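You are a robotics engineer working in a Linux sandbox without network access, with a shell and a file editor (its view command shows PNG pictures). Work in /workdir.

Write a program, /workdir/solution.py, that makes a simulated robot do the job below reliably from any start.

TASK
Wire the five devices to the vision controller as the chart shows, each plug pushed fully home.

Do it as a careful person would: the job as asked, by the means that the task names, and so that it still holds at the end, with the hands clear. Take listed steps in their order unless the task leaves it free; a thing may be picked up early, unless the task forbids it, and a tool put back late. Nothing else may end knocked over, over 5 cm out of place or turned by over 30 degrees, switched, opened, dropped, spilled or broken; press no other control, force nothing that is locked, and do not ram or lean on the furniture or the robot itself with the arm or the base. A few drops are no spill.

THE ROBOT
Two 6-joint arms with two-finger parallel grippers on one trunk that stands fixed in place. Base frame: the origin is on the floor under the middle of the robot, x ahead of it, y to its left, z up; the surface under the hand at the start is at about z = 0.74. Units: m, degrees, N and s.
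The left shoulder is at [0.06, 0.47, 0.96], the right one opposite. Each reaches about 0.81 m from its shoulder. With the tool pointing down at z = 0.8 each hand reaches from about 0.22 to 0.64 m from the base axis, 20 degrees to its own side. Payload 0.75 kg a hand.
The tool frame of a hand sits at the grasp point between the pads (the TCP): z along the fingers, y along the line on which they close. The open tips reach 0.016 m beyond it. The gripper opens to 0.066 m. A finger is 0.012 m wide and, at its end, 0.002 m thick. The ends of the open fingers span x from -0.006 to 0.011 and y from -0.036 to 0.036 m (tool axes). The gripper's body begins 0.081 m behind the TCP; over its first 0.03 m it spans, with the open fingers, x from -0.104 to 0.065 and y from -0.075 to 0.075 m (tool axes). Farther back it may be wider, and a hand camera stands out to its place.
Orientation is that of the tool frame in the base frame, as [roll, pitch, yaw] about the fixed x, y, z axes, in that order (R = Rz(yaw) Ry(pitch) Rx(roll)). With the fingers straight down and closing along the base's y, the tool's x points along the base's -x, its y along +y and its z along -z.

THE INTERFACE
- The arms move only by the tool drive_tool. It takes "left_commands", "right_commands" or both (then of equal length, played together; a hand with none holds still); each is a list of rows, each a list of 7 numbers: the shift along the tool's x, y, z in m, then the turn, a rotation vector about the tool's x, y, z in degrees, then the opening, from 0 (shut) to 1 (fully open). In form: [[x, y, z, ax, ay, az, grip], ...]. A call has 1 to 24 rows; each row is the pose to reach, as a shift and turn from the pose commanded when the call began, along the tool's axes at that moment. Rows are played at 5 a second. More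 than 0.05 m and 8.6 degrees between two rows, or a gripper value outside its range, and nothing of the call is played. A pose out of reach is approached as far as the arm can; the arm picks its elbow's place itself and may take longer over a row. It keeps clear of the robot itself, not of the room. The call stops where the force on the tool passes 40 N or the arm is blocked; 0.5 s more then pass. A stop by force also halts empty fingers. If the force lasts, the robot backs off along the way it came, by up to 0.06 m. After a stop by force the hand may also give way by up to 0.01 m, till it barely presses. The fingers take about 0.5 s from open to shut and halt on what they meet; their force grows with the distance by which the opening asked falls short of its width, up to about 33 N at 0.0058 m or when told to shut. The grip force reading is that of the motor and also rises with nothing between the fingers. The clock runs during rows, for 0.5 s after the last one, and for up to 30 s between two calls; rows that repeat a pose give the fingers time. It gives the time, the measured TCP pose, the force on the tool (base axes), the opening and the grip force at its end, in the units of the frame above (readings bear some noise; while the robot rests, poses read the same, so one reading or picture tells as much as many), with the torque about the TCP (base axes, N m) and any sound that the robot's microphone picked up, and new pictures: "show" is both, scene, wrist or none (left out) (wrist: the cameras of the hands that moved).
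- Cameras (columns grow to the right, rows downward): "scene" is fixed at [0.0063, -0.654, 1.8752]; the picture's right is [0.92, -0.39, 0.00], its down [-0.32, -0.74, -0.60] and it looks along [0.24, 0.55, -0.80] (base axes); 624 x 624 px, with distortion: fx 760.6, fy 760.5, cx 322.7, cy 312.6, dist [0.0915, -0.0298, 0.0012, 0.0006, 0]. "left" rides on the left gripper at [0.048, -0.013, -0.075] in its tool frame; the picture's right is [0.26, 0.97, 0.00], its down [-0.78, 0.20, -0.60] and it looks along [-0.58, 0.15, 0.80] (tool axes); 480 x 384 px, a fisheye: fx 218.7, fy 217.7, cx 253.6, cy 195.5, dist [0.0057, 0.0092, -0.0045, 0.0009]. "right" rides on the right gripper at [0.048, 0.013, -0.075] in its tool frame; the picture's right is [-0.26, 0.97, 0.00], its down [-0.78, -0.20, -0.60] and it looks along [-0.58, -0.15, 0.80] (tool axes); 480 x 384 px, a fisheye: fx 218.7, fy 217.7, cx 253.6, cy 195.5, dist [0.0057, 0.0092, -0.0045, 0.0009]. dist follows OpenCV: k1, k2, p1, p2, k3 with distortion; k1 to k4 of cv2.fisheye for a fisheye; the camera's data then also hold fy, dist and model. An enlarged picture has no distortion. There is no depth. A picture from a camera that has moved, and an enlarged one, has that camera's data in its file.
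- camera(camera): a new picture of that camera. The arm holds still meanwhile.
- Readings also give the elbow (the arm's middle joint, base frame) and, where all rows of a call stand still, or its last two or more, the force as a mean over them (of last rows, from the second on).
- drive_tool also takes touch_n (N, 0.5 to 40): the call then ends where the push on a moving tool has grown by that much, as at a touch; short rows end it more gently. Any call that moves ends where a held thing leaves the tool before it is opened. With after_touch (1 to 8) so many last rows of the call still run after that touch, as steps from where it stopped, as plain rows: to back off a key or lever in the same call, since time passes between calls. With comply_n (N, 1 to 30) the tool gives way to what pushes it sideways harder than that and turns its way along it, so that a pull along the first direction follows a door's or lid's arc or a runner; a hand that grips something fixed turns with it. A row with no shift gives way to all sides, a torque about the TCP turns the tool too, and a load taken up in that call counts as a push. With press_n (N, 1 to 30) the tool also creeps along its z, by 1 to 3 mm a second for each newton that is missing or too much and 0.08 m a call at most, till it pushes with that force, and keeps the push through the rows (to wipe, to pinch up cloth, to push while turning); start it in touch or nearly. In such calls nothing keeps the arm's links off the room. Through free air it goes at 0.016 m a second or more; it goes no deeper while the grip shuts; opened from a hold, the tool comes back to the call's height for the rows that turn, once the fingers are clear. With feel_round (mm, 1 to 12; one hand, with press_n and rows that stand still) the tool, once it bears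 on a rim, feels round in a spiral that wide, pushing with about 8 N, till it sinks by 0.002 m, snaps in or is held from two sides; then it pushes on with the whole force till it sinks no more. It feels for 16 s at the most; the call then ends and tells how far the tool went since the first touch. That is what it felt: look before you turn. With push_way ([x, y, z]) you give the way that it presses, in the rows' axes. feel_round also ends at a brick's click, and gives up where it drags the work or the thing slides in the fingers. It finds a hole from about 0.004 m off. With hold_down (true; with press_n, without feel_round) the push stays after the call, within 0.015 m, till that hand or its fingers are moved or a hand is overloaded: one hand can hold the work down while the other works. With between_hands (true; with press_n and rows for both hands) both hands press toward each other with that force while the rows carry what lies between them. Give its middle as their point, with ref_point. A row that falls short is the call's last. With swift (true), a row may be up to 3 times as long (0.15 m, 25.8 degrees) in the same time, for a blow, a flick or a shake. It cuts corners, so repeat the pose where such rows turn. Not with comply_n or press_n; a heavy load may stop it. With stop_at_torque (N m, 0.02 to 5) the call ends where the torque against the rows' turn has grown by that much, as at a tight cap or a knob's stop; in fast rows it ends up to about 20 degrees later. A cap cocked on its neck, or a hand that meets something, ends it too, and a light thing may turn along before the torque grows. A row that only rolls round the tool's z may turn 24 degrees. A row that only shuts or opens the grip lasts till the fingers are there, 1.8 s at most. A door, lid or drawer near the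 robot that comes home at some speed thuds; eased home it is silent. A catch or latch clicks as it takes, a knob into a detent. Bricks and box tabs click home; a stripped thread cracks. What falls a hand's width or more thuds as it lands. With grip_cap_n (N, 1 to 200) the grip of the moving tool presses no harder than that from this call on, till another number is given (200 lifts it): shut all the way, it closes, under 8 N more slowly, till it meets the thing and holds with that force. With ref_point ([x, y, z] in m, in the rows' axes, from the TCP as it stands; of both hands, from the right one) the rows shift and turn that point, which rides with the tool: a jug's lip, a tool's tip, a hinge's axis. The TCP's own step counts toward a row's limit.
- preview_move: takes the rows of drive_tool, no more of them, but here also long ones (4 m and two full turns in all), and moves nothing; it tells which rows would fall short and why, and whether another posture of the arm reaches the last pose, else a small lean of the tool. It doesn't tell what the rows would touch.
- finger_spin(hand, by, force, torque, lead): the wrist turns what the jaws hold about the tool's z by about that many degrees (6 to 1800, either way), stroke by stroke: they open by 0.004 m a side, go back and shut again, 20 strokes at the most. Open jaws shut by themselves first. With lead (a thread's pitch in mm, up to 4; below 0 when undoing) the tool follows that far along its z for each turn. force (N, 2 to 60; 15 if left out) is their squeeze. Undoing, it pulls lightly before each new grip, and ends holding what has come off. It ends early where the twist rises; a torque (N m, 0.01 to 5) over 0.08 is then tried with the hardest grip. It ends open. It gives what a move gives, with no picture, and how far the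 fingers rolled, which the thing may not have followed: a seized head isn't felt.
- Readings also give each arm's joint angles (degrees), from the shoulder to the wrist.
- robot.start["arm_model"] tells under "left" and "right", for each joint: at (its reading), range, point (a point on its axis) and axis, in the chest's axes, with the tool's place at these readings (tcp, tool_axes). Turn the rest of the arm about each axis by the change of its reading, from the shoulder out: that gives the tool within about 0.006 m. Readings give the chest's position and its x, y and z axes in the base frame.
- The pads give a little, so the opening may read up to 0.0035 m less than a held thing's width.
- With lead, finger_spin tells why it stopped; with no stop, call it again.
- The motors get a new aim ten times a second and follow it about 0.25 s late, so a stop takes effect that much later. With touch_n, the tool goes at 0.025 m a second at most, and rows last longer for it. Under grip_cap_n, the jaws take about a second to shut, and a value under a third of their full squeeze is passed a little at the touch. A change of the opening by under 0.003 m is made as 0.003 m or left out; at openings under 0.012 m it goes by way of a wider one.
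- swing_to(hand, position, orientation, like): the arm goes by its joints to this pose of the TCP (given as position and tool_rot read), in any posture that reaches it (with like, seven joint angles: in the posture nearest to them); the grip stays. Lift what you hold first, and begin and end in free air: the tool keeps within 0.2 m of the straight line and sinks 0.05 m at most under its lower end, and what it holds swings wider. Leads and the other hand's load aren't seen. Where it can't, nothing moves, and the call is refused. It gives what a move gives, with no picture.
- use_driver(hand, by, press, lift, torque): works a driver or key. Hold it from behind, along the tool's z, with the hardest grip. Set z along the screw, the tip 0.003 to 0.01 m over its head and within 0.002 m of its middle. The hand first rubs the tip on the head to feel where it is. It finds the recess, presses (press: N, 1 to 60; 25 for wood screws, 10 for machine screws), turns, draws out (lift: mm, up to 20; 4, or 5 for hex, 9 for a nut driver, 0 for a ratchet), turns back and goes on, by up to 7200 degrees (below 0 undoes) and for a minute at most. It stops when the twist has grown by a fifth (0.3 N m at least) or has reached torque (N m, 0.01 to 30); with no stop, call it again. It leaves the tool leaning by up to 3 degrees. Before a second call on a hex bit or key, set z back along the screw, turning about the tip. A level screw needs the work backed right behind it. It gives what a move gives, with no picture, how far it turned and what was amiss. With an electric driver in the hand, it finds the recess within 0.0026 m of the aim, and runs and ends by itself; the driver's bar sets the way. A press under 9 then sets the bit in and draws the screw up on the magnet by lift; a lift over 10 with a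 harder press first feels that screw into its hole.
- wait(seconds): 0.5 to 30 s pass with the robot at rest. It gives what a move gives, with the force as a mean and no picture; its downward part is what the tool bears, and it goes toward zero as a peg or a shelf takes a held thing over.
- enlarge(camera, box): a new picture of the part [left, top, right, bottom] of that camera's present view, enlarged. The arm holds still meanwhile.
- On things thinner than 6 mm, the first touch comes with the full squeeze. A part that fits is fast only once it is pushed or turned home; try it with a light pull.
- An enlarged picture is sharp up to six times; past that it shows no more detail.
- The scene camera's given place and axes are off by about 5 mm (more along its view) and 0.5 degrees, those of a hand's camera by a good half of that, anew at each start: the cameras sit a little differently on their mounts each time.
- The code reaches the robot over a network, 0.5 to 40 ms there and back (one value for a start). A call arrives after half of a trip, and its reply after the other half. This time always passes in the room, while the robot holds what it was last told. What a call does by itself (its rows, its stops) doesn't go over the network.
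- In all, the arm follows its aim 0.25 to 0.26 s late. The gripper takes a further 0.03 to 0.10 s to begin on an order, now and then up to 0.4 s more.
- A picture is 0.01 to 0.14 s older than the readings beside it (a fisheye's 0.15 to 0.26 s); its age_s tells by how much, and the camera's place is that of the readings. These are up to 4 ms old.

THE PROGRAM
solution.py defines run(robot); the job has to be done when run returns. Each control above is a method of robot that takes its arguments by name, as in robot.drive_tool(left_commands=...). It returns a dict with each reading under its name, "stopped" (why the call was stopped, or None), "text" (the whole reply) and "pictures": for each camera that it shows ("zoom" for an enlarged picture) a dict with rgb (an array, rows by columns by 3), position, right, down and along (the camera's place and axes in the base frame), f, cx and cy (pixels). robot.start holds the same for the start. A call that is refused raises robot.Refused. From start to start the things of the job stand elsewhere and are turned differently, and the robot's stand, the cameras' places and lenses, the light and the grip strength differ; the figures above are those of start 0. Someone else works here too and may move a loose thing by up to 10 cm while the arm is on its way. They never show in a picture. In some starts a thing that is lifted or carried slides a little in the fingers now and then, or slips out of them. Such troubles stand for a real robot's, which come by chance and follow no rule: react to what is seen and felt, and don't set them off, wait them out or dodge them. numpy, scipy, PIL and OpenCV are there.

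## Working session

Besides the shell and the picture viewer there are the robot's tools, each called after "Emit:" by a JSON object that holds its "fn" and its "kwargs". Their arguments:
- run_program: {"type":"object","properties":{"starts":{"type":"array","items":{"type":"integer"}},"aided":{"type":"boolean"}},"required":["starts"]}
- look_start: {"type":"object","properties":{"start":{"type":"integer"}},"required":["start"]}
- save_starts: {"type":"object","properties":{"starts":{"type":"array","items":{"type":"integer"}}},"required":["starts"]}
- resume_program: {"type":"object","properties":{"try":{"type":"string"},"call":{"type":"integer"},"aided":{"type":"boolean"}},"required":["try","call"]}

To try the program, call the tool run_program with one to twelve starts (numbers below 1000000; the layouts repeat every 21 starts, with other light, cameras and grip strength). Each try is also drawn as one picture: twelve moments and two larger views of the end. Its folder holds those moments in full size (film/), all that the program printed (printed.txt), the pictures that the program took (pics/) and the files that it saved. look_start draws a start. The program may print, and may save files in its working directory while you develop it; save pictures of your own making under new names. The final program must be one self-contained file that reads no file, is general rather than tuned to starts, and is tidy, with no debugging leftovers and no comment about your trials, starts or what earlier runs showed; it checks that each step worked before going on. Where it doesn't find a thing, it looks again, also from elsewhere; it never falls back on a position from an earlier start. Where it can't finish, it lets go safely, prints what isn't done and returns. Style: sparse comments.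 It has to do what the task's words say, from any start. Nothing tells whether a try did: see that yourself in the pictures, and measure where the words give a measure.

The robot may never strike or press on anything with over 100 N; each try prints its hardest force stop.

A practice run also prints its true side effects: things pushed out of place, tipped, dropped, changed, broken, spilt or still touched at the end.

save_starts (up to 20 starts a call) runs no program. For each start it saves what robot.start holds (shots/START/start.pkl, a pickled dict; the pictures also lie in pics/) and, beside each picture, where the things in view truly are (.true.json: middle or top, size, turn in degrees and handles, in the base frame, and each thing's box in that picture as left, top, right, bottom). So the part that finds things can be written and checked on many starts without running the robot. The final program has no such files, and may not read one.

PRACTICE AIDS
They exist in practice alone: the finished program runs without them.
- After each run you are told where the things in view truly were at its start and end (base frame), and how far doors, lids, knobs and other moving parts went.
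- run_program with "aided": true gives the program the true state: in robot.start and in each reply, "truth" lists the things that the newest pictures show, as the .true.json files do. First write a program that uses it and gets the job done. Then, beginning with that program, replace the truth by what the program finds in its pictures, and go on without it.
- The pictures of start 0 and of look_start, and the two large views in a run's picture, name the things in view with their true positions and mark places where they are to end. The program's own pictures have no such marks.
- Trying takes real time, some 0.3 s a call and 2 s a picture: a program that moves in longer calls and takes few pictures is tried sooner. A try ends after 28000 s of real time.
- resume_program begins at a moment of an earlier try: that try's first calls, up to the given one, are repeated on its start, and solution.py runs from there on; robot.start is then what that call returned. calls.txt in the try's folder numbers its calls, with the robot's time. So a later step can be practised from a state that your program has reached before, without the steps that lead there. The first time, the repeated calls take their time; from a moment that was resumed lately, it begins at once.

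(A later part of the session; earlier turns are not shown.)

```bash
cd /workdir && cat src/10_geometry.py src/30_plugs.py
```

```text
import cv2
import numpy as np
from scipy.spatial.transform import Rotation

MM = 0.001
DEG = np.pi / 180
HANDS = ('left', 'right')
SIDE = {'left': 1.0, 'right': -1.0}
TABLE = 0.74


# ---------------------------------------------------------------- geometry

def frame(R=None, p=(0, 0, 0)):
    T = np.eye(4)
    if R is not None:
        T[:3, :3] = R
    T[:3, 3] = p
    return T


def shift(x=0.0, y=0.0, z=0.0):
    return frame(None, (x, y, z))


def turn(axis, angle):
    c, s = np.cos(angle), np.sin(angle)
    i, j = (axis + 1) % 3, (axis + 2) % 3
    T = np.eye(4)
    T[i, i], T[i, j], T[j, i], T[j, j] = c, -s, s, c
    return T


def inv(T):
    return frame(T[:3, :3].T, -T[:3, :3].T @ T[:3, 3])


def place(T, X):
    return np.asarray(X, float) @ T[:3, :3].T + T[:3, 3]


def twist(d):
    return frame(cv2.Rodrigues(np.array(d[3:6], float))[0], d[:3])


def untwist(T):
    return np.r_[T[:3, 3], Rotation.from_matrix(T[:3, :3]).as_rotvec()]


def unit(v):
    return v / (np.linalg.norm(v, axis=-1, keepdims=True) + 1e-12)


def wrap(a):
    return (a + np.pi) % (2 * np.pi) - np.pi


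def heading(T):
    return np.arctan2(T[1, 0], T[0, 0])


def spread(length, angle):
    """Information on a pose that is known to within these lengths and angles."""
    return np.diag(1 / np.r_[np.broadcast_to(length, 3), np.broadcast_to(angle, 3)] ** 2)


def adjoint(T):
    R = T[:3, :3]
    return np.block([[R, np.cross(T[:3, 3], R.T).T], [np.zeros((3, 3)), R]])


def level(P):
    return frame(None, P[:3, 3]) @ turn(2, heading(P))


def tool_axes(pitch, yaw=0.0, lean=0.0):
    """Fingers down, tipped by pitch toward the heading yaw and rolled by lean about it."""
    return turn(2, yaw) @ turn(0, lean) @ turn(1, np.pi - pitch)


# ---------------------------------------------------------------- kinematics

UPPER, BEND, FORE, REACH = np.hypot(0.3, 0.05955), np.arctan2(0.05955, 0.3), 0.3, 0.19975


def shoulder(hand):
    return np.array([0.06, 0.47 * SIDE[hand], 0.96])


def links(hand, q):
    """Frames at the elbow, the wrist and the tool."""
    elbow = frame(None, shoulder(hand)) @ turn(2, q[0]) @ turn(1, q[1] + BEND) @ shift(z=UPPER)
    wrist = elbow @ turn(1, q[2] - BEND) @ shift(z=FORE) @ turn(2, q[3])
    return elbow, wrist, wrist @ turn(1, q[4]) @ turn(2, q[5]) @ shift(z=REACH)


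def forward(hand, q):
    return links(hand, q)[2]


def joints(hand, T):
    w = T[:3, 3] - REACH * T[:3, 2] - shoulder(hand)
    d = np.linalg.norm(w)
    if not 0.1 < d < UPPER + FORE - 1e-4:
        return None
    waist, slope = np.arctan2(w[1], w[0]), np.arctan2(np.hypot(w[0], w[1]), w[2])
    upper = slope - np.arccos((UPPER ** 2 + d * d - FORE ** 2) / (2 * UPPER * d)) - BEND
    fore = slope + np.arccos((FORE ** 2 + d * d - UPPER ** 2) / (2 * FORE * d))
    M = (turn(2, waist) @ turn(1, fore)).T @ T
    return np.array([waist, upper, fore - upper, np.arctan2(M[1, 2], M[0, 2]),
                     np.arccos(np.clip(M[2, 2], -1, 1)), np.arctan2(M[2, 1], -M[2, 0])])


# ---------------------------------------------------------------- pictures

class Picture:
    def __init__(self, data):
        self.rgb = np.ascontiguousarray(data['rgb'])
        self.gray = self.rgb.astype(np.float32).mean(2)
        self.f = np.array([data['f'], data.get('fy', data['f'])])
        self.c = np.array([data['cx'], data['cy']])
        self.fisheye = data.get('model') == 'fisheye'
        self.k = data.get('dist')
        u, _, v = np.linalg.svd(np.array([data['right'], data['down'], data['along']]).T)
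        self.pose = frame(u @ v, data['position'])

    def stretch(self, t):
        k, t2 = self.k, t * t
        return 1 + t2 * (k[0] + t2 * (k[1] + t2 * (k[2] + t2 * k[3])))

    def project(self, X):
        if not self.fisheye:
            return X[..., :2] / np.maximum(X[..., 2:], 1e-4) * self.f + self.c
        r = np.hypot(X[..., :1], X[..., 1:2]) + 1e-12
        t = np.arctan2(r, X[..., 2:])
        return X[..., :2] * (t * self.stretch(t) / r) * self.f + self.c

    def rays(self, uv):
        v = (np.asarray(uv, float) - self.c) / self.f
        if not self.fisheye:
            return unit(np.concatenate([v, np.ones_like(v[..., :1])], -1))
        t = r = np.hypot(v[..., :1], v[..., 1:]) + 1e-12
        for _ in range(6):
            t = r / self.stretch(t)
        return np.concatenate([v / r * np.sin(t), np.cos(t)], -1)

    def inside(self, uv, margin=2):
        return ((uv > margin) & (uv < np.array(self.gray.shape[::-1]) - 1 - margin)).all(-1)

    def sample(self, X, image=None):
        uv = self.project(X).astype(np.float32)
        return cv2.remap(self.gray if image is None else image, uv[..., 0], uv[..., 1], cv2.INTER_LINEAR)


# ---------------------------------------------------------------- plugs in pictures
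# Plug frame: origin at the middle of the body's front, x along the nose, y across its width.

class Kind:
    def __init__(self, colour, device, width, height, length, nose, boot, round_body=False):
        self.colour, self.device, self.round = colour, device, round_body
        self.width, self.height, self.length = width * MM, height * MM, length * MM
        self.nose, self.boot = np.array(nose) * MM, np.array(boot) * MM
        self.tip, self.reach = self.nose[0], abs(DEVICES[device] - PORTS[device]) + 0.37
        self.middle = np.array([-self.length / 2, 0, 0])
        self.build()

    def build(self):
        L, r = self.length, self.width / 2
        if self.round:
            self.body = rings((0, r - 0.6 * MM), (-0.6 * MM, r), (-L + 0.9 * MM, r), (-L, r - 0.9 * MM))
            n, s = self.nose[0], self.nose[1] / 2
            self.pin = rings((0, s), (n - 2 * MM, s), (n, s - 1.0 * MM))
        else:
            self.body = rounded_box(np.array([L, self.width, self.height]) / 2, 1.3 * MM) + self.middle
            n, half = self.nose[0], self.nose[1:] / 2
            self.pin = np.array([[x, a * (half[0] - c), b * (half[1] - c)] for x, c in ((0, 0), (n - 2 * MM, 0), (n, 1.2 * MM))
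                                 for a in (-1, 1) for b in (-1, 1)])
        end, r = -L - self.boot[0], self.boot[1] / 2
        self.sleeve = rings((-L, r), (end + 1.2 * MM, r), (end, r - 1.2 * MM))
        self.stub = rings((end, 2.3 * MM), (end - 12 * MM, 2.3 * MM))


def rings(*sections):
    a = np.arange(32) * np.pi / 16
    return np.concatenate([np.c_[np.full(32, x), r * np.cos(a), r * np.sin(a)] for x, r in sections])


def rounded_box(half, radius):
    signs = np.array([[a, b, c] for a in (-1, 1) for b in (-1, 1) for c in (-1, 1)])
    ways = unit(np.array([[a, b, c] for a in range(3) for b in range(3) for c in range(3) if max(a, b, c) == 2], float))
    return (signs[:, None] * (half - radius + radius * ways)).reshape(-1, 3)


KINDS = {k.colour: k for k in (
    Kind('green', 'CAMERA', 15, 14, 28, (13, 11.7, 8), (8, 7.5)),
    Kind('red', 'LIGHT', 13, 13, 30, (10, 5.5, 5.5), (8, 7.5), True),
    Kind('yellow', 'TRIGGER', 13, 13, 30, (14, 3.5, 3.5), (8, 7.5), True),
    Kind('white', 'READER', 18, 12, 28, (9, 12, 4.5), (8, 7.5)),
    Kind('blue', 'MONITOR', 21, 12, 28, (9, 14, 4.5), (8, 7.5)),
)}


class CORD:
    """A short piece of a lead's cord."""
    width = height = 4.6 * MM
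    round = True
    body = rings((-0.004, width / 2), (0.004, width / 2))[::4]


def ramp(x, low, high):
    return np.clip((x - low) / (high - low), 0, 1)


def likeness(rgb, colour, wood):
    """How much each pixel looks like that colour, 0 to 1; wood is the table's colour in the same camera."""
    r, g, b = np.moveaxis(rgb.astype(np.float32), -1, 0)
    top = np.maximum(r, np.maximum(g, b))
    scale = top + 0.5 * wood[1]
    if colour == 'dark':
        return ramp(top / wood[0], 0.5, 0.3)
    if colour == 'white':
        warmth = (wood[0] - wood[2]) / (wood[0] + 0.5 * wood[1])
        return (ramp((r - b) / scale, 0.72 * warmth, 0.45 * warmth) * ramp((top - np.minimum(r, g)) / scale, 0.2, 0.14)
                * ramp(top / wood[1], 0.35, 0.55))
    if colour == 'red':
        return ramp((r - g - np.maximum(g - b, 0)) / scale, 0.1, 0.24)
    if colour == 'yellow':
        return ramp((g - b - np.abs(r - g)) / scale, 0.1, 0.22)
    if colour == 'green':
        return ramp((g - np.maximum(r, b)) / scale, 0.02, 0.12)
    if colour == 'pale blue':
        return ramp((b * 0.7 * wood[0] / wood[2] - r) / scale, 0.05, 0.16) * ramp(top / wood[1], 0.35, 0.5)
    return ramp((b - r) / scale, 0.22, 0.34) * ramp((b - g) / scale, 0.03, 0.1)


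def hull(pic, T, solid):
    X = place(T, solid)
    order = cv2.convexHull((X[:, :2] / np.maximum(X[:, 2:], 1e-3) * 1000).astype(np.float32), returnPoints=False)[:, 0]
    return solid[order], pic.project(X[order])


def covered(uv, polygon, margin):
    edge = np.roll(polygon, -1, 0) - polygon
    normal = unit(np.c_[edge[:, 1], -edge[:, 0]])
    return ((uv[:, None] - polygon) * normal).sum(-1).max(1) < margin


def silhouette(pic, T, solids, covers=(), spacing=6.0):
    """Points along the outline of convex solids, with their pixels and outward normals."""
    hulls = [hull(pic, T, s) for s in solids]
    points = []
    for i, (X, uv) in enumerate(hulls):
        edge = np.roll(uv, -1, 0) - uv
        along = np.r_[0, np.cumsum(np.linalg.norm(edge, axis=1) + 1e-9)]
        at = np.linspace(0, along[-1], int(np.clip(along[-1] / spacing, 12, 300)), endpoint=False)
        k = np.searchsorted(along, at, 'right') - 1
        P = X[k] + ((at - along[k]) / np.diff(along)[k])[:, None] * (np.roll(X, -1, 0) - X)[k]
        pixel = pic.project(place(T, P))
        keep = pic.inside(pixel, 4)
        for polygon in [h[1] for j, h in enumerate(hulls) if j != i] + list(covers):
            keep &= ~covered(pixel, polygon, 2.0)
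        points.append(np.c_[P, pixel, unit(np.c_[edge[k, 1], -edge[k, 0]]), np.full(len(k), i)][keep])
    points = np.concatenate(points)
    return points[:, :3], points[:, 3:5], points[:, 5:7], points[:, 7].astype(int)


def find_edges(pic, uv, normal, reach, like):
    """How far out along each normal the colour ends, and how clearly."""
    n, side = int(reach) + 5, np.c_[-normal[:, 1], normal[:, 0]]
    line = uv[:, None] + np.arange(-n, n + 1)[:, None] * normal[:, None]
    rgb = 0
    for s in (-1, 0, 1):
        at = (line + s * side[:, None]).astype(np.float32)
        rgb = rgb + cv2.remap(pic.rgb, at[..., 0], at[..., 1], cv2.INTER_LINEAR, borderMode=cv2.BORDER_REPLICATE) / np.float32(3)
    total = np.cumsum(like(rgb), 1)
    k = np.arange(5, 2 * n - 4)
    step = (total[:, k - 1] - total[:, k - 5] - total[:, k + 4] + total[:, k]) / 4
    rows = np.arange(len(uv))
    best = (step - 0.2 * np.abs(k - n) / n).argmax(1)
    slope = np.linalg.norm(np.gradient(rgb, axis=1), axis=-1)
    near = k[best][:, None] + np.arange(-2, 3)
    peak = near[rows, slope[rows[:, None], near].argmax(1)]
    a, b, c = (slope[rows, peak + i] for i in (-1, 0, 1))
    return peak - n + np.clip(0.5 * (a - c) / np.minimum(a - 2 * b + c, -1e-6), -1, 1), step[rows, best]


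def fit_outline(pic, guess, prior, outline, like, reaches):
    """Pose in the camera at which outline(T) lies on the picture's edges, its information and its share of hits."""
    d, info, share = np.zeros(6), np.zeros((6, 6)), 0.0
    for reach in reaches:
        X, uv, normal, _ = outline(guess @ twist(d))
        if len(X) < 8:
            return guess, np.zeros((6, 6)), 0.0
        offset, clear = find_edges(pic, uv, normal, reach, like)
        target, sigma = uv + offset[:, None] * normal, max(1.0, reach / 4)

        def error(d):
            return ((pic.project(place(guess @ twist(d), X)) - target) * normal).sum(1)

        for scale in (3 * sigma, 1.5 * sigma, sigma):
            e = error(d)
            J = np.stack([error(d + k * 1e-6) - e for k in np.eye(6)], 1) / 1e-6
            w = ramp(clear, 0.15, 0.5) / (1 + (e / (2 * scale)) ** 2) ** 2 / (2.5 * sigma) ** 2
            info = J.T @ (J * w[:, None])
            d = d - np.linalg.solve(info + prior, J.T @ (w * e) + prior @ d)
        share = np.mean((np.abs(error(d)) < 2.0) & (clear > 0.3))
    return guess @ twist(d), info, share


def plug_outline(pic, kind, covers=()):
    return lambda T: silhouette(pic, T, [kind.body, kind.sleeve], [hull(pic, T, kind.stub)[1], *covers])


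def table_grid(low, high, step, z):
    X, Y = np.meshgrid(np.arange(low[0], high[0], step), np.arange(low[1], high[1], step))
    return np.stack([X, Y, np.full_like(X, z)], -1)


def best_lie(like, grid, kind, eye, step=MM):
    """Scores of the plug's shape on a map of its colour, at the best place for each heading."""
    middle = grid[grid.shape[0] // 2, grid.shape[1] // 2]
    slant = (middle - eye)[:2] / (eye - middle)[2]
    n, lies = int(0.044 / step), []
    for yaw in np.arange(36) * 10 * DEG:
        def paint(*solids):
            image = np.zeros((2 * n + 1, 2 * n + 1), np.uint8)
            for solid in solids:
                P = place(turn(2, yaw), solid - kind.middle)
                cv2.fillConvexPoly(image, cv2.convexHull(np.int32(((P[:, :2] + P[:, 2:] * slant) / step + n) * 16)), 1, shift=4)
            return image
        body, whole = paint(kind.body), paint(kind.body, kind.sleeve, kind.stub)
        tail = whole - body
        free = paint(kind.pin) if kind.colour == 'white' else 0 * body
        rim = cv2.dilate(paint(kind.body, kind.sleeve, kind.pin), np.ones((7, 7), np.uint8)) & ~cv2.dilate(whole | free, np.ones((3, 3), np.uint8)) & 1
        shape = 0.7 * body / body.sum() + 0.3 * tail / max(tail.sum(), 1) - 0.8 * rim / rim.sum()
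        score = cv2.matchTemplate(like, shape.astype(np.float32), cv2.TM_CCORR)
        j, i = np.unravel_index(score.argmax(), score.shape)
        lies.append((float(score[j, i]), frame(None, grid[j + n, i + n]) @ turn(2, yaw) @ frame(None, -kind.middle)))
    return lies


def apart(A, B, kind):
    return np.linalg.norm(place(A, kind.middle)[:2] - place(B, kind.middle)[:2])
```

```bash
cd /workdir && cat src/40_space.py src/50_arm.py
```

```text
# ---------------------------------------------------------------- the hand's shape and the room it has

def fingers(width):
    one = np.array([[7.7, 0, 16.2], [7.7, 2, 16.2], [-2.1, 0, 15.8], [-2.1, 2, 15.8], [17.7, 4.4, -30], [17.7, 19.7, -30],
                    [-18.2, 4.4, -30], [-18.2, 18, -30]]) * MM + [0, width / 2 + 0.1 * MM, 0]
    return [one, one * [1, -1, 1]]


PAD = np.array([0.003, 0, 0.012])


def box_skin(low, high, step=12):
    axes = [np.linspace(a, b, int((b - a) / step) + 2) for a, b in zip(low, high)]
    X = np.stack(np.meshgrid(*axes), -1).reshape(-1, 3)
    return X[((X == low) | (X == high)).sum(1) >= 2] * MM


HOUSING = np.concatenate([box_skin(*b) for b in (
    ((-40, -75, -100), (27, 75, -75)), ((-122, -22, -137), (-68, 22, -93)), ((37, -25, -93), (60, 25, -70)),
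    ((-45, -30, -135), (20, 30, -100)), ((-35, -35, -235), (35, 35, -135)))])
FINGER = np.concatenate([box_skin((-31, 4, -75), (26, 30, -46))] +
                        [fingers(0)[0][:4] * (1 - t) + fingers(0)[0][4:] * t for t in np.linspace(0, 1.3, 7)])
# boxes in the rig frame, mm
RIG_BOXES = np.array([
    ((0, -132, -45), (108, 132, 43)), ((0, -223, -45), (54, -167, 32)), ((0, -381, -45), (59, -279, 31)),
    ((47, -418, 24), (88, -242, 83)), ((59, -418, 83), (88, -242, 112)), ((66, -418, 112), (88, -242, 137)),
    ((0, 350, -45), (49, 400, 31)), ((8, 358, 31), (41, 392, 68)), ((0, 242, -45), (73, 318, 44)),
    ((0, 166, -45), (44, 210, 31)), ((12, 164, 31), (29, 212, 74)), ((-4, -440, -45), (117, 430, -37)),
    ((127, -342, -45), (391, 342, 293))]) * MM
PLATFORM = np.array([((-1, -1, 0), (0.175, 1, 0.833))])


def hand_points(width):
    one = FINGER + [0, width / 2, 0]
    return np.concatenate([HOUSING, one, one * [1, -1, 1]])


def box_distance(X, boxes):
    d = np.maximum(boxes[:, 0] - X[:, None], X[:, None] - boxes[:, 1])
    return (np.linalg.norm(np.maximum(d, 0), axis=-1) + np.minimum(d.max(-1), 0)).min()


def ease(q):
    """How far a posture is from the joints' limits and from the stretched elbow and wrist, in radians."""
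    if q is None:
        return -1.0
    low, high = np.array([-170, -95, 32, -160, 8, -170]) * DEG, np.array([170, 69, 172, 160, 124, 170]) * DEG
    return np.minimum(q - low, high - q).min()


# ---------------------------------------------------------------- the arms

STIFFNESS = np.array([60.0, 265, 280, 75, 190, 30])


def jacobian(hand, q):
    """How the pads move with each joint."""
    return np.array([place(forward(hand, q + k * 1e-6), PAD) - place(forward(hand, q), PAD) for k in np.eye(6)]).T / 1e-6


def trail(hand, q, way):
    """How far the joints rest behind their command after going that way: sag, and friction that grows with the load."""
    elbow, wrist, tool = links(hand, q)
    outward = turn(2, q[0])[:3, 0]
    moment = np.cross(place(tool, [0, 0, -0.106]) - wrist[:3, 3], [0, 0, -1])
    at_elbow = moment @ elbow[:3, 1] + 1.22 * (wrist - elbow)[:3, 3] @ outward
    at_shoulder = at_elbow + 1.85 * (elbow[:3, 3] - shoulder(hand)) @ outward
    load = np.array([0, at_shoulder, at_elbow, moment @ wrist[:3, 2], moment @ wrist[:3, 1], 0])
    friction = np.array([0.106, 0.122, 0.305, 0.092, 0.145, 0.16]) + np.abs(load) * [0, 0.97, 0.19, 0, 0, 0]
    return (way * friction - load * [0, 1.55, 1.3, 5.0, 2.9, 0]) * DEG


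def sweep(hand, q0, q1, step):
    """Postures from q0 to q1, no farther apart than a row may be."""
    n = int(np.abs(q1 - q0).max() / (7 * DEG)) + 1
    while True:
        path = [q0 + (q1 - q0) * i / n for i in range(n + 1)]
        poses = [forward(hand, q) for q in path]
        d = np.array([untwist(inv(A) @ B) for A, B in zip(poses, poses[1:])])
        over = max(np.linalg.norm(d[:, :3], axis=1).max() / step, np.linalg.norm(d[:, 3:], axis=1).max() / (7 * DEG))
        if over <= 1:
            return path[1:]
        n = int(n * over) + 1


class Arm:
    """One arm. Poses are those of the true tool; the readings differ from them by calibrated joint offsets."""

    def __init__(self, cell, hand):
        self.cell, self.hand = cell, hand
        self.offsets, self.bias, self.fix, self.outlook = np.zeros(6), np.zeros(6), np.eye(4), np.eye(4)
        start = cell.robot.start
        self.note(start)
        self.command, self.opening, self.adrift, self.parked = self.read, self.width, True, False
        self.lens = Picture(start['pictures'][hand])
        self.mount = self.rated_mount = inv(self.read) @ self.lens.pose
        self.wood = np.array([200.0, 165, 125])

    def note(self, reply):
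        h = self.hand
        self.width, self.force = reply[h + '_width'], np.array(reply[h + '_contact_force'])
        self.q = np.radians(np.delete(reply[h + '_joint angles'], 2)) * np.where([1, 0, 0, 1, 0, 1], -SIDE[h], 1)
        self.reading(frame(Rotation.from_euler('xyz', reply[h + '_tool_rot'], degrees=True).as_matrix(), reply[h + '_position']))

    def reading(self, T):
        self.read, q = T, joints(self.hand, T)
        if q is not None and np.abs(q - self.q).max() < 5 * DEG:
            self.q = q

    def model(self, q, offsets=None):
        return forward(self.hand, q + (self.offsets if offsets is None else offsets))

    @property
    def pose(self):
        return self.fix @ self.model(self.q)

    @property
    def camera(self):
        return self.pose @ self.mount

    def posture(self, T):
        """The readings at which the true tool is at T."""
        q = joints(self.hand, inv(self.fix) @ T)
        return None if q is None else q - self.offsets

    def play(self, poses, opening=None, **options):
        self.opening = self.opening if opening is None else opening
        self.parked, grip = False, float(np.clip(self.opening / 0.066, 0, 1))
        for i in range(0, len(poses), 24):
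            steps = [untwist(inv(self.command) @ T) * np.repeat([1, 1 / DEG], 3) for T in poses[i:i + 24]]
            reply = self.cell.call('drive_tool', **{self.hand + '_commands': [[*map(float, s), grip] for s in steps]}, **options)
            self.command = poses[i:i + 24][-1]
            if reply['stopped'] or any('out of reach' in key for key in reply):
                log('STOP', self.hand, reply['stopped'], [(k, v) for k, v in reply.items() if 'out of reach' in k])  #D
                self.drift()
                return False
        return True

    def drift(self):
        """After a stop the command is only known to be one at which the arm rests where it is."""
        self.command, self.adrift = forward(self.hand, self.q + trail(self.hand, self.q, 0)), True

    def follow(self, postures, hold=1, step=0.03, force=None, **options):
        """Goes through the postures, commanded ahead by what the joints trail and by what a push bends them."""
        start = joints(self.hand, self.command)
        corners, last = [self.q if start is None else start], self.q
        for q in postures:
            self.bias = self.bias * np.exp(-np.abs(q - last).max() / (20 * DEG))
            corners.append(q + self.bias + trail(self.hand, q, np.clip((q - last) / (0.03 * DEG), -1, 1)))
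            last = q
        if force is not None:
            corners[-1] += force @ jacobian(self.hand, last) / STIFFNESS
        path = [q for a, b in zip(corners, corners[1:]) for q in sweep(self.hand, a, b, step)]
        done = self.play([forward(self.hand, q) for q in path + path[-1:] * hold], **options)
        if done and force is None and np.linalg.norm((self.read - forward(self.hand, last))[:3, 3]) < 3 * MM:
            self.bias = np.clip(self.bias + 0.6 * (last - self.q), -0.6 * DEG, 0.6 * DEG)
        return done

    def move(self, *poses, **options):
        postures = [self.posture(T) for T in poses]
        return all(q is not None for q in postures) and self.follow(postures, **options)

    def grip(self, opening, rows=1):
        return self.play([self.command] * rows, opening)

    def anchor(self):
        """Sets the command outright, since a stop leaves it unknown."""
        q = joints(self.hand, self.command)
        if self.adrift and q is not None:
            angles = Rotation.from_matrix(self.command[:3, :3]).as_euler('xyz', degrees=True)
            like = np.insert(np.degrees(q) * np.where([1, 0, 0, 1, 0, 1], -SIDE[self.hand], 1), 2, 0)
            try:
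                self.cell.call('swing_to', hand=self.hand, position=self.command[:3, 3].tolist(),
                               orientation=angles.tolist(), like=like.tolist())
                self.adrift = False
            except self.cell.robot.Refused:
                log('REFUSED swing')  #D
                pass

    def look(self, at=None, size=120):
        """The whole fisheye picture, or an enlarged one round a point of the room."""
        if at is None:
            pic = Picture(self.cell.call('camera', camera=self.hand)['pictures'][self.hand])
        else:
            middle, size = self.lens.project(place(inv(self.camera), at)), np.array(size)
            corner = np.clip(middle - size / 2, 0, np.array(self.lens.gray.shape[::-1]) - size).astype(int)
            box = [int(v) for v in (*corner, *(corner + size))]
            pic = Picture(self.cell.call('enlarge', camera=self.hand, box=box)['pictures']['zoom'])
        self.reading(pic.pose @ inv(self.rated_mount))
        return pic

    def finger_covers(self, pic):
        return [hull(pic, inv(self.mount), finger)[1] for finger in fingers(self.width)]

    def find_mount(self, pic):
        """Where the camera sits on the hand, from the fingertips' outline against the table."""
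        def outline(T):
            X, uv, normal, part = silhouette(pic, T, fingers(self.width), spacing=4 if pic.fisheye else 8)
            keep = X[:, 2] > -0.022
            return X[keep], uv[keep], normal[keep], part[keep]

        self.wood = wood_colour(pic, self.wood)
        best = 0, None
        for guess in (self.mount, self.rated_mount):
            T, _, share = fit_outline(pic, inv(guess), spread(0.004, 0.3 * DEG), outline, lambda v: likeness(v, 'dark', self.wood),
                                      (12, 8, 5, 3, 3) if pic.fisheye else (24, 16, 8, 4, 3))
            best = max(best, (share, inv(T)), key=lambda b: b[0])
        if best[0] > 0.5:
            self.mount = best[1]
        log('mount', self.hand, best[0], inv(self.rated_mount) @ self.mount, self.wood)  #D
        return best[0]


def wood_colour(pic, default):
    r, g, b = pic.rgb[::4, ::4].reshape(-1, 3).T.astype(float)
    wood = (r > 90) & (r > 1.05 * g) & (r < 1.45 * g) & (g > 1.05 * b) & (g < 1.7 * b)
    return np.median([r[wood], g[wood], b[wood]], axis=1) if wood.mean() > 0.08 else default
```

```bash
cd /workdir && cat src/60_cell.py src/65_table.py
```

```text
# ---------------------------------------------------------------- the work cell

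class Cell:
    """Both arms, the rig's place and the calibration that ties them together."""

    def __init__(self, robot):
        self.robot, self.heard = robot, ''
        self.arms = {h: Arm(self, h) for h in HANDS}
        self.views, self.seated = [], {}
        self.rig = shift(0.52, 0, SOCKET_Z)

    def call(self, name, **arguments):
        reply = getattr(self.robot, name)(**arguments)
        self.heard += str(reply.get('heard') or '')
        if reply.get('heard'): log('HEARD', reply['heard'])  #D
        if 'left_position' in reply:
            for arm in self.arms.values():
                arm.note(reply)
        return reply

    def remember(self, arm, camera, info):
        slack = np.linalg.inv(spread(0.8 * MM, 0.2 * DEG))
        weight = np.linalg.inv(np.linalg.inv(info + spread(1, 10)) * 0.15 + slack)
        self.views.append((arm, arm.q.copy(), camera, inv(arm.mount), np.linalg.cholesky(weight).T))

    def calibrate(self):
        """Fits the rig's place and both arms' joint offsets to all views of the lettering."""
        def rig_at(x):
            return shift(x[0], x[1], SOCKET_Z) @ turn(2, x[2])

        def errors(x):
            rig = rig_at(x)
            return np.array([L @ untwist(inv(rig @ camera) @ arm.model(q, x[3 + 6 * HANDS.index(arm.hand):][:6]) @ inv(back))
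                             for arm, q, camera, back, L in self.views])

        usual = np.r_[0.52, np.zeros(14)]
        prior = 1 / np.r_[0.05, 0.1, 3 * DEG, np.tile([1.2, 0.8, 0.8, 3, 3, 3], 2) * DEG] ** 2
        x = np.r_[self.rig[:2, 3], heading(self.rig), *(self.arms[h].offsets for h in HANDS)]
        for i in range(4):
            e = errors(x)
            w = np.repeat(1 / (1 + (e ** 2).sum(1) / 30) if i > 1 else np.ones(len(e)), 6)
            if i in (0, 1):
                J = np.stack([(errors(x + k * 1e-6) - e).ravel() for k in np.eye(15)], 1) / 1e-6
            x -= np.linalg.solve(J.T @ (J * w[:, None]) + np.diag(prior), J.T @ (w * e.ravel()) + prior * (x - usual))
        self.rig = rig_at(x)
        for i, h in enumerate(HANDS):
            self.arms[h].offsets, self.arms[h].fix = x[3 + 6 * i:][:6], np.eye(4)
        return np.linalg.norm(errors(x), axis=1)

    def room(self, T, width):
        """The hand's least distance from the rig and the plugs in it."""
        plugs = [((-0.038, y - 0.009, -0.006), (0, y + 0.009, 0.006)) for y in self.seated]
        return box_distance(place(inv(self.rig) @ T, hand_points(width)), np.array([*RIG_BOXES, *plugs]))

    def socket(self, y):
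        return self.rig @ shift(0, y)

    def reaches(self, arm, T, width, clear=0.004):
        """Whether the hand can stand at T; the robot keeps its own guess of the hand off the platform too."""
        q = arm.posture(T)
        if ease(q) <= 0:
            return False
        X = hand_points(width)
        return (place(T, X)[:, 2].min() > TABLE - 0.003 and self.room(T, width) > clear
                and box_distance(place(T, X), PLATFORM) > 0.008
                and box_distance(place(forward(arm.hand, q), X), PLATFORM) > 0.012)

    def travel(self, arm, T, opening=None, height=0.83, step=0.04):
        """Takes the tool to T over whatever stands between, with the other arm out of the way."""
        for other in self.arms.values():
            if other is not arm:
                self.park(other)
        if arm.parked:
            arm.fix = np.eye(4)
        return self.carry(arm, T, opening, height, step)

    def carry(self, arm, T, opening, height, step):
        def raised(q, z):
            q = q.copy()
            for _ in range(3):
                tool = arm.model(q)
                q[1] -= max(0, z - tool[2, 3]) / np.linalg.norm((tool[:3, 3] - shoulder(arm.hand))[:2])
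            return q

        goal, width = arm.posture(T), max(arm.opening, arm.width, opening or 0)
        if goal is None:
            return False
        for z in height + np.array([0, 0.02, 0.04, 0.07, 0.1, 0.14, 0.18]):
            corners = [raised(arm.q, z), raised(goal, z), goal]
            way = [arm.model(q) for q in sweep(arm.hand, *corners[:2], 0.025)]
            if all(A[2, 3] > height - 0.015 and self.room(A, width) > 0.012
                   and box_distance(place(A, hand_points(width)), PLATFORM) > 0.02 for A in way):
                break
        if arm.adrift:
            arm.follow(corners[:1], hold=0, step=step)
            arm.anchor()
        corners = [q for q, before in zip(corners, [arm.q] + corners) if np.abs(q - before).max() > 0.3 * DEG]
        return arm.follow(corners or [goal], step=step, opening=opening)

    def park(self, arm):
        """Raises the hand out of the other's way, to where its camera overlooks its half of the table."""
        if not arm.parked:
            s = SIDE[arm.hand]
            arm.fix = np.eye(4)
            T = shift(0.335, 0.22 * s, 1.17) @ tool_axes(0, -15 * DEG * s)
            if not self.carry(arm, T, None, 0.86, 0.048):
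                self.carry(arm, T, None, 0.9, 0.048)
            arm.grip(0)
            arm.parked, arm.fix = True, arm.outlook

    def find_outlook(self, arm):
        """Corrects the parked camera's pose by the controller's lettering."""
        self.park(arm)
        y = -0.05 * SIDE[arm.hand]
        pics = [arm.look(place(self.rig, [0, v, 0.005]), 80) for v in (0, y, -y)[:2]]
        guess = inv(self.rig) @ arm.camera
        start, _, good = search_face(pics[0], guess)
        found = np.concatenate([good, match_face(pics[1:], start, 0.003)]) if len(good) >= 8 else []
        if len(found):
            camera, _, good = solve_face(guess, found, spread(0.002, 1.5 * DEG))
            arm.fix = arm.outlook = self.rig @ camera @ inv(guess) @ inv(self.rig)
            log('outlook', arm.hand, len(found), len(good), inv(guess) @ camera)  #D
        for pic in pics: show('outlook', pic)  #D

    def sight(self, arm, y, wide=False):
        """Looks at the lettering round y on the rig and adds the view to the calibration."""
        pics = [arm.look(place(self.rig, [0, y, 0.005]), 200)]
        guess = inv(self.rig) @ arm.camera
        camera, info, good = fit_face(pics, guess, spread(0.02, 0.1), (0.008, 0.003, 0.0012))
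        if wide or len(good) < 8:
            camera, info, good = max((camera, info, good), search_face(pics[0], guess), key=lambda f: len(f[2]))
            camera, info, good = fit_face(pics, camera, spread(0.02, 0.1), (0.002, 0.0012))
        log('sight', arm.hand, y, len(good), inv(guess) @ camera)  #D
        if len(good) < (16 if wide else 7):
            return False
        self.remember(arm, camera, info)
        self.calibrate()
        return True

    def set_up(self):
        """Finds each camera's place on its hand, the rig's place and the arms' offsets."""
        for arm in self.arms.values():
            arm.find_mount(arm.lens)
            for x, y in ((0.36, 0.36), (0.3, 0.45), (0.4, 0.25)):
                self.carry(arm, shift(x, y * SIDE[arm.hand], 0.98) @ tool_axes(-15 * DEG), 0.066, 0.95, 0.048)
                if arm.find_mount(arm.look(arm.pose[:3, 3], 200)) > 0.75:
                    break
        if not all(self.survey_rig(arm) for arm in self.arms.values()):
            return False
        for arm in self.arms.values():
            self.find_outlook(arm)
        return True

    def survey_rig(self, arm):
        s = SIDE[arm.hand]
        for x, y, z in ((0.38, 0.06, 0.9), (0.4, -0.02, 0.89), (0.38, 0.12, 0.89), (0.42, 0.04, 0.87)):
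            self.travel(arm, shift(x, y * s, z) @ tool_axes(55 * DEG, -15 * DEG * s), step=0.048)
            if self.sight(arm, np.clip(-self.rig[1, 3], -0.06, 0.06), wide=True):
                break
        else:
            return False
        for y, aside, pitch, yaw in ((0.066, 0.0, 30, 0), (0.11, -0.05, 25, 35), (0.19, 0.08, 20, -40), (0.3, 0.0, 20, 0)):
            T = self.rig @ shift(-0.08, (y + aside) * s, 0.06) @ tool_axes(pitch * DEG, yaw * DEG * s)
            if self.reaches(arm, T, 0.066) and self.travel(arm, T):
                self.sight(arm, min((v for _, v in LABELS), key=lambda v: abs(v - y * s)))
        log('rig', lie(self.rig), [a.offsets / DEG for a in self.arms.values()], self.calibrate())  #D
        return True


# ---------------------------------------------------------------- leads on the table

CORD_RADIUS, CORD_STEP = 2.3 * MM, 5 * MM
CORD_Z = TABLE + CORD_RADIUS
EDGE = 0.17


class View:
    """A hand camera's picture, placed in the room."""

    def __init__(self, arm, pic, rig):
        self.pic, self.camera, self.rig = pic, arm.camera, rig
        self.eye, self.back = self.camera[:3, 3], inv(self.camera)
        rows, columns = pic.gray.shape
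        ground = self.ground(np.stack(np.meshgrid(np.arange(0, columns, 4), np.arange(0, rows, 4)), -1))
        self.low, self.high = ground.min((0, 1))[:2], ground.max((0, 1))[:2]
        table = (place(inv(rig), ground)[..., 0] < -0.006) & (ground[..., 0] > EDGE)
        table = cv2.resize(table.astype(np.float32), (columns, rows))
        self.open = np.ones((rows, columns), np.float32)
        self.paint(self.open, arm.pose, fingers(arm.width), 1)
        self.colours = {colour: likeness(pic.rgb, colour, arm.wood).astype(np.float32) for colour in KINDS}
        pale_blue = likeness(pic.rgb, 'pale blue', arm.wood).astype(np.float32) * table
        self.colours['blue'] = np.maximum(self.colours['blue'], pale_blue)
        self.colours['white'] *= table * (1 - cv2.dilate(self.colours['blue'], np.ones((5, 5), np.uint8)))

    def pixels(self, X):
        return self.pic.project(place(self.back, X))

    def ground(self, uv, z=TABLE):
        rays = self.pic.rays(uv) @ self.camera[:3, :3].T
        return self.eye + rays * ((z - self.eye[2]) / np.minimum(rays[..., 2:], -0.2))

    def read(self, image, X):
        uv = self.pixels(X).astype(np.float32)
        return cv2.remap(image, uv[..., 0], uv[..., 1], cv2.INTER_LINEAR)

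    def paint(self, image, T, solids, margin):
        for solid in solids:
            if place(self.back @ T, solid)[:, 2].min() > 0.01:
                outline = np.int32(hull(self.pic, self.back @ T, solid)[1])
                cv2.fillConvexPoly(image, outline, 0)
                cv2.polylines(image, [outline], True, 0, 2 * margin + 1)

    def clutter(self, end):
        """How much each pixel looks like a lead, leaving out this plug and its own cord."""
        kind, colours = end.kind, dict(self.colours)
        own, white = colours[kind.colour].copy(), colours['white'].copy()
        per_mm = self.pic.f[0] * MM / np.linalg.norm(end.plug[:3, 3] - self.eye)
        margin = int(1 + 1.5 * per_mm)
        colours['white'], colours[kind.colour] = white, own
        self.paint(own, end.plug, [kind.body, kind.sleeve, kind.stub, kind.pin], margin)
        self.paint(white, end.plug, [kind.pin], margin)
        for F in end.cord:
            self.paint(own, F, [CORD.body], margin)
        size = 1 + int(1.5 * per_mm)
        return cv2.morphologyEx(np.max(list(colours.values()), 0), cv2.MORPH_OPEN, np.ones((size, size), np.uint8))

    def plugs(self, kind, seats, low=(EDGE, -0.7), high=(0.62, 0.7)):
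        """The plugs of this kind that lie on the table: (score, pose), best first."""
        low, high = np.maximum(low, self.low), np.minimum(high, self.high)
        if (high - low).min() < 0.02:
            return []
        z, found, image = TABLE + kind.height / 2, [], self.colours[kind.colour].copy()
        for S in seats:
            self.paint(image, S, [kind.body, kind.sleeve], 3)
        grid = table_grid(low, high, MM, z)
        colour = self.read(image, grid) * (place(inv(self.rig), grid)[..., 0] < 0.005)
        depth = cv2.distanceTransform((colour > 0.5).astype(np.uint8), cv2.DIST_L2, 5) * MM
        for _ in range(5):
            j, i = np.unravel_index(depth.argmax(), depth.shape)
            if depth[j, i] < 4.6 * MM:
                break
            cv2.circle(depth, (int(i), int(j)), 19, 0, -1)
            near = table_grid(grid[j, i] - 0.056, grid[j, i] + 0.0565, MM, z)
            lies = best_lie(self.read(image, near), near, kind, self.eye)
            top = max(score for score, _ in lies)
            lies = [(score + self.tail(kind, P), P) for score, P in lies if score > top - 0.15]
            score, P = max(lies, key=lambda lie: lie[0])
            if score > 0.5:
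                found.append((score, P))
        return distinct(found, kind)

    def tail(self, kind, P):
        """A small bonus for a cord that leaves the plug's rear."""
        fan = table_grid((-0.026, -0.008), (-0.011, 0.0085), 0.002, -0.002) - [kind.length, 0, 0]
        return 0.15 * (self.read(self.colours[kind.colour], place(P, fan)).max(0).mean() - 1)


def look_up(views, images, X, unseen=0.0):
    """Values at these points from the first of the views that shows each."""
    values = np.full(X.shape[:-1], unseen, np.float32)
    for view, image in list(zip(views, images))[::-1]:
        values = np.where(view.read(view.open, X) > 0.9, view.read(image, X), values)
    return values


def distinct(found, kind):
    found = sorted(found, key=lambda f: -f[0])
    return [f for i, f in enumerate(found) if all(apart(f[1], g[1], kind) > 0.014 for g in found[:i])]


def trace(views, colour, start, angle, length=0.9):
    """Frames along a cord from a point and a heading on; their x points back to where it began."""
    turns, ahead = np.arange(-36, 37, 4) * DEG, np.arange(3, 38, 2) * MM
    points = [np.r_[start[:2], CORD_Z]]
    for _ in range(int(length / CORD_STEP)):
        ways = np.c_[np.cos(angle + turns), np.sin(angle + turns), 0 * turns]
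        X = points[-1] + ways[:, None] * ahead[:, None]
        seen = look_up(views, [view.colours[colour] for view in views], X)
        score = np.maximum(seen[:, :10].mean(1), 0.6 * seen[:, 9:].mean(1) - 0.5 * turns ** 2)
        score = np.convolve(score, [0.25, 0.5, 0.25], 'same') - 0.25 * turns ** 2
        if score.max() < 0.22:
            break
        weights = np.maximum(score - score.max() + 0.08, 0) * (np.abs(turns - turns[score.argmax()]) < 17 * DEG)
        angle += weights @ turns / weights.sum()
        points.append(points[-1] + CORD_STEP * np.array([np.cos(angle), np.sin(angle), 0]))
    ways = [points[max(i - 2, 0)] - points[min(i + 2, len(points) - 1)] for i in range(len(points))]
    return [frame(None, p) @ turn(2, np.arctan2(w[1], w[0])) for p, w in zip(points[1:], ways[1:])]


class End:
    """A loose end of a lead: its plug, or where its cord goes out of sight, and the cord from there on."""

    def __init__(self, kind, views, plug, cord=None):
        self.kind, self.views, self.plug, self.seen = kind, views, plug, cord is None
        if self.seen:
            cord = trace(views, kind.colour, place(plug, [-kind.length - 0.004, 0, 0]), heading(plug) + np.pi, 0.3)
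        self.cord = cord
        self.images = [view.clutter(self) for view in views]

    def clutter(self, X, unseen=0.0):
        return look_up(self.views, self.images, X, unseen).mean()
```

```bash
cd /workdir && cat src/70_plugging.py
```

```text
# ---------------------------------------------------------------- finding, picking and laying plugs

HOVER = 0.05
SPARE = 0.009
ROLL = 33 * DEG


def grasp(shape, pitch, lean=0.0, back=0.016):
    """The tool's pose in the frame of a plug or a cord that lies on the table."""
    T = shift(-back) @ tool_axes(pitch, 0, lean) @ frame(None, -PAD)
    lowest = place(T, np.concatenate(fingers(shape.width + SPARE * (shape is not CORD))))[:, 2].min()
    return shift(z=max(0, 0.5 * MM - shape.height / 2 - lowest)) @ T


def strain(q):
    return 10.0 if ease(q) <= 0 else 2 * np.exp(-ease(q) / (8 * DEG))


def squared(held):
    """The pose that the closing pads give a plug: midway between them and square to them."""
    x = unit(held[:3, 0] * [1, 0, 1])
    y = np.array([0, np.sign(held[1, 1]), 0])
    return frame(np.c_[x, y, np.cross(x, y)], held[:3, 3] * [1, 0, 1])


def fit_plug(arm, pic, kind, P, prior, reaches):
    """A plug's pose from its outline, and the share of the outline that was seen."""
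    T, _, share = fit_outline(pic, inv(arm.camera) @ P, prior, plug_outline(pic, kind, arm.finger_covers(pic)),
                              lambda v: likeness(v, kind.colour, arm.wood), reaches)
    show(kind.colour, pic, (T, [kind.body, kind.sleeve, kind.pin]), (inv(arm.mount), fingers(arm.width)))  #D
    return arm.camera @ T, share


class Handle:
    """A place to take a loose end by: its plug, `back` behind the front and `lift` higher than usual, or its cord."""

    def __init__(self, end, at, shape, back=0.0, lift=0.0, along=0.0):
        self.end, self.at, self.shape, self.back, self.lift, self.along = end, at, shape, back, lift, along
        self.point = place(at, [-back, 0, lift])

    def tool(self, pitch, lean):
        return shift(z=self.lift) @ grasp(self.shape, pitch, lean, self.back)

    def share(self, low, high, half, z):
        return self.end.clutter(place(self.at, table_grid((low, -half), (high, half + 1e-4), half / 8, z - self.at[2, 3])))

    def hindrance(self, heights=()):
        """The share of the fingers' way down that other leads take up."""
        low, high, half = -self.back - 0.008, -self.back + 0.008, self.shape.width / 2
        levels = [(half - MM, TABLE + self.shape.height)] + [(half + 0.007, z) for z in heights]
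        if not self.lift:
            levels.append((half + 0.007, CORD_Z))
        return max(self.share(low, high, *level) for level in levels)

    def covered(self):
        """Whether something lies across the plug ahead of the fingers."""
        return self.shape is CORD or self.share(-self.back, self.shape.tip, 0.004, TABLE + self.shape.height) > 0.06


class Bench(Cell):
    """The loose ends on the table."""

    def __init__(self, robot):
        super().__init__(robot)
        self.failed, self.rolled, self.steps = [], [], dict.fromkeys(KINDS, 0)

    def seats(self, kind):
        return [self.socket(y) for y, k in self.seated.items() if k is kind]

    def overlook(self, y, opening=0.0):
        for arm in self.arms.values():
            self.park(arm)
            if opening:
                arm.grip(opening, rows=2)
        return [View(arm, arm.look([0.33, y * SIDE[arm.hand], TABLE], (210, 180)), self.rig) for arm in self.arms.values()]

    def loose_ends(self, kind):
        """Looks over the table for the ends of this lead that aren't plugged in."""
        seats, views, found = self.seats(kind), [], []
        for y, opening in ((0.17, 0), (0.42, 0.066)):
            for view in self.overlook(y, opening):
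                views.append(view)
                found += [(score - 0.3 * abs(P[1, 3] - view.eye[1]), P, view) for score, P in view.plugs(kind, seats)]
            found = distinct(found, kind)[:2 - len(seats)]
            if sum(f[0] > 0.6 for f in found) == 2 - len(seats):
                break
        ends = [End(kind, sorted(views, key=lambda v: v is not view), P) for _, P, view in found]
        if len(ends) + len(seats) < 2:
            ends += self.hidden_end(kind, views, [end.plug for end in ends] + seats)
        show_table(self, views, ends)  #D
        log('ends', kind.colour, *['%.2f' % f[0] for f in found], *[(e.seen, fmt(lie(e.plug)[[0, 1, 5]]), len(e.cord)) for e in ends])  #D
        return ends

    def hidden_end(self, kind, views, plugs):
        """Follows the cord from a known plug, or else from where it shows best, to where it goes out of sight."""
        if plugs:
            boot = place(plugs[0], [-kind.length - 0.006, 0, 0])
            views = sorted(views, key=lambda v: abs(v.eye[1] - boot[1]))
            starts = [(views[0].ground(views[0].pixels(boot), CORD_Z), heading(plugs[0]) + np.pi)]
        else:
            grid = table_grid((0.2, -0.6), (self.rig[0, 3] - 0.02, 0.6), 2 * MM, CORD_Z)
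            seen = cv2.blur(look_up(views, [view.colours[kind.colour] for view in views], grid), (3, 3))
            starts = [(grid[np.unravel_index(seen.argmax(), seen.shape)], a) for a in np.arange(6) * 60 * DEG]
        cord = max((trace(views, kind.colour, *start, kind.reach) for start in starts), key=len)
        cord = [F @ turn(2, np.pi) for F in cord[::-1]]
        return [End(kind, views, cord[0], cord)] if len(cord) > 12 else []

    def handles(self, end):
        """The places by which this end can be taken, each with a cost."""
        kind, handles = end.kind, []
        if end.seen and not self.on_its_side(end):
            handles += [(cost, Handle(end, level(end.plug), kind, back * MM, lift * MM))
                        for cost, back, lift in ((0, 16, 0), (0.6, 21, 0), (1, 11, 0), (1.5, 16, 5), (2, 23, 5), (2, 9, 5))]
        for i in range(3, min(len(end.cord), 70), 2):
            handles += [(3 + 0.12 * i + k / 3, Handle(end, end.cord[i] @ turn(2, k * np.pi), CORD, along=i * CORD_STEP)) for k in (0, 1)]
        costs = []
        for cost, handle in handles:
            x, y, _ = place(inv(self.rig), handle.point)
            under = x > -0.15 and any(abs(y - seat) < 0.09 for seat in self.seated)
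            hindrance = handle.hindrance(TABLE + np.array([0.02, 0.04]) if under else ())
            misses = [np.linalg.norm(handle.point - point) for shape, point in self.failed if shape is handle.shape]
            handle.clear = hindrance < 0.06 and not any(d < 0.004 for d in misses)
            costs.append((cost + 25 * hindrance + sum(3 * (d < 0.004) + 1.0 * (d < 0.02) for d in misses), handle))
        return sorted(costs, key=lambda c: c[0])

    def on_its_side(self, end):
        return end.seen and any(apart(end.plug, P, end.kind) < 0.006 for P in self.rolled)

    def can_pick(self, arm, T, width):
        return all(self.reaches(arm, shift(z=z) @ T, width + SPARE) for z in (0, HOVER))

    def easiest(self, handle, choices):
        """Of these choices (cost, arm, pitch, lean, ...), the cheapest with which the handle can be reached."""
        options = []
        for cost, arm, pitch, lean, *rest in choices:
            T = handle.at @ handle.tool(pitch, lean)
            q = arm.posture(T)
            if ease(q) > 0:
                options.append((cost + strain(q), T, arm, pitch, lean, *rest))
        options.sort(key=lambda o: o[0])
        return next(((o[0], *o[2:]) for o in options if self.can_pick(o[2], o[1], handle.shape.width)), None)

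    def find_plug(self, arm, view, handle):
        """The handle as it shows from just above, if the plug is still there, upright and clear."""
        kind, P = handle.end.kind, handle.at
        middle = place(P, kind.middle)[:2]
        found = [Q for _, Q in view.plugs(kind, self.seats(kind), middle - 0.035, middle + 0.035)
                 if apart(P, Q, kind) < 0.025 and abs(wrap(heading(Q) - heading(P))) < 35 * DEG]
        if not found:
            show('none', view.pic)  #D
            return None
        P, share = fit_plug(arm, view.pic, kind, found[0], spread((0.005, 0.005, 0.003), np.array([3, 5, 10]) * DEG), (16, 8, 5, 3, 3))
        log('inspect', kind.colour, share, lie(P), lie(inv(handle.at) @ P))  #D
        end = End(kind, [view], P)
        for back in (handle.back, 0.016, 0.021):
            seen = Handle(end, level(P), kind, back, handle.lift)
            log('hindrance', back, seen.hindrance(), seen.covered())  #D
            if seen.hindrance() < 0.08 + 0.1 * (not handle.clear):
                return seen
        show('blocked', view.pic, mask=end.images[0])  #D
        return None

    def find_cord(self, view, handle):
        """The handle as it shows from just above, if the cord is still there."""
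        kind, line = handle.end.kind, table_grid((-0.012, -0.0015), (0.0121, 0.0016), 0.0015, 0)
        tries = [(view.read(view.colours[kind.colour], place(F, line)).mean() - 12 * abs(y) - 0.2 * abs(a), F)
                 for y in np.arange(-14, 15) * MM for a in np.arange(-40, 41, 5) * DEG for F in [handle.at @ shift(0, y) @ turn(2, a)]]
        score, F = max(tries, key=lambda t: t[0])
        log('cord', score, lie(inv(handle.at) @ F))  #D
        show('cord', view.pic, (view.back @ F, [CORD.body]))  #D
        return Handle(handle.end, F, CORD, along=handle.along) if score > 0.45 else None

    def pick(self, arm, handle, pitch, lean):
        """Takes hold of the handle; returns it as it was found and its frame in the tool, or None."""
        kind, shape = handle.end.kind, handle.shape
        above = shift(z=HOVER) @ handle.at @ handle.tool(pitch, lean)
        if not any(self.travel(arm, above, shape.width + SPARE, step=0.048) for _ in range(2)):
            return None
        view = View(arm, arm.look(handle.point, 160), self.rig)
        seen = self.find_cord(view, handle) if shape is CORD else self.find_plug(arm, view, handle)
        if seen is None:
            return None
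        F, G = seen.at, seen.tool(pitch, lean)
        if not self.reaches(arm, F @ G, shape.width + SPARE, 0.001):
            log('cannot reach')  #D
            return None
        arm.move(shift(z=0.016) @ F @ G, step=0.02)
        if shape is CORD:
            G = shift(z=-1.5 * MM) @ G
        else:
            pic = arm.look(place(F, kind.middle), 120)
            F, share = fit_plug(arm, pic, kind, seen.end.plug, spread(0.003, np.array([3, 4, 5]) * DEG), (16, 8, 5, 3, 3))
            log('close', share, lie(F))  #D
            keep('close', arm, pic, kind, F)  #D
            if share < 0.4:
                return None
        arm.move(level(F) @ G, step=0.008, force=np.zeros(3))
        log('down', lie(arm.pose)[:3] - lie(level(F) @ G)[:3], arm.force)  #D
        held = squared(inv(arm.pose) @ F)
        if (arm.pose - level(F) @ G)[2, 3] < 0.005:
            arm.grip(0, rows=3)
            log('grip', arm.width * 1000)  #D
            if kind.colour == 'green' and shape is kind and arm.width < kind.width - 1.65 * MM or kind.height - 0.003 < arm.width < kind.width - 0.004 and shape is kind:
                self.rolled.append(handle.end.plug)
                log('ROLLED')  #D
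            elif shape.width - 0.003 < arm.width < shape.width + 0.002:
                return seen, held
        show('badgrip', arm.look(handle.point, 120))  #D
        self.let_go(arm, shape)
        return None

    def let_go(self, arm, shape):
        arm.grip(max(arm.width, shape.width) + SPARE, rows=2)
        arm.move(shift(z=0.03) @ arm.pose @ shift(z=-0.015), step=0.015, hold=0)

    def resting_place(self, arm, handle, held, takers):
        """Where to lay a held end so that it stays put, lies free, and a hand that serves its socket can take it."""
        end, kind = handle.end, handle.end.kind
        P, behind = level(end.plug), int((handle.along + 0.16) / CORD_STEP)
        anchor = end.cord[behind][:3, 3] if behind < len(end.cord) else place(P, [-handle.along - 0.19, 0, 0])
        drawn, tether = P[:3, 3] - anchor, kind.reach - handle.along - 0.06
        if not end.seen:
            tether = (len(end.cord) * CORD_STEP - handle.along) - 0.02
        footprint = table_grid((-0.04, -0.02), (0.013, 0.0201), 0.002, CORD_Z - P[2, 3])
        side = SIDE[min(takers, key=lambda t: t[0])[1].hand]
        places = []
        for X in table_grid((0.27, -0.36), (self.rig[0, 3] - 0.1, 0.361), 0.015, P[2, 3]).reshape(-1, 3):
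            way, far = X - anchor, np.linalg.norm(X - P[:3, 3])
            swing = wrap(np.arctan2(way[1], way[0]) - np.arctan2(drawn[1], drawn[0]))
            cost = 3 * far + 0.7 * abs(swing) + 15 * max(0, np.linalg.norm(drawn) - np.linalg.norm(way)) + 20 * max(0, 0.08 - side * X[1])
            if far > 0.03:
                places += [(cost + 0.7 * abs(a), X, heading(P) + swing + a) for a in np.array([0, -20, 20]) * DEG]
        best = np.inf, None
        for cost, X, yaw in sorted(places, key=lambda p: p[0]):
            if cost > best[0]:
                break
            Z = frame(None, X) @ turn(2, yaw)
            F = Z @ inv(P) @ handle.at
            T = F @ inv(held)
            cost += strain(arm.posture(T)) / 2
            if cost > min(best[0], 14) or any(np.linalg.norm((F - S)[:3, 3]) > tether for S in self.seats(kind)):
                continue
            cost += 30 * end.clutter(place(Z, footprint), 0.1)
            for a in (-15 * DEG, 15 * DEG):
                if cost < best[0]:
                    cost += min(strain(taker.posture(Z @ turn(2, a) @ grasp(kind, pitch))) for _, taker, pitch, *_ in takers[:3]) / 3
            if cost < best[0] and self.can_pick(arm, T, handle.shape.width):
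                best = cost, T
        return best

    def lay(self, arm, shape, T):
        """Lays what the hand holds down with the tool at T."""
        self.travel(arm, shift(z=0.025) @ T, step=0.025)
        log('lay', lie(T), arm.width * 1000)  #D
        if arm.width > 0.001:
            arm.move(shift(z=MM) @ T, step=0.008, force=np.zeros(3))
        self.let_go(arm, shape)
```

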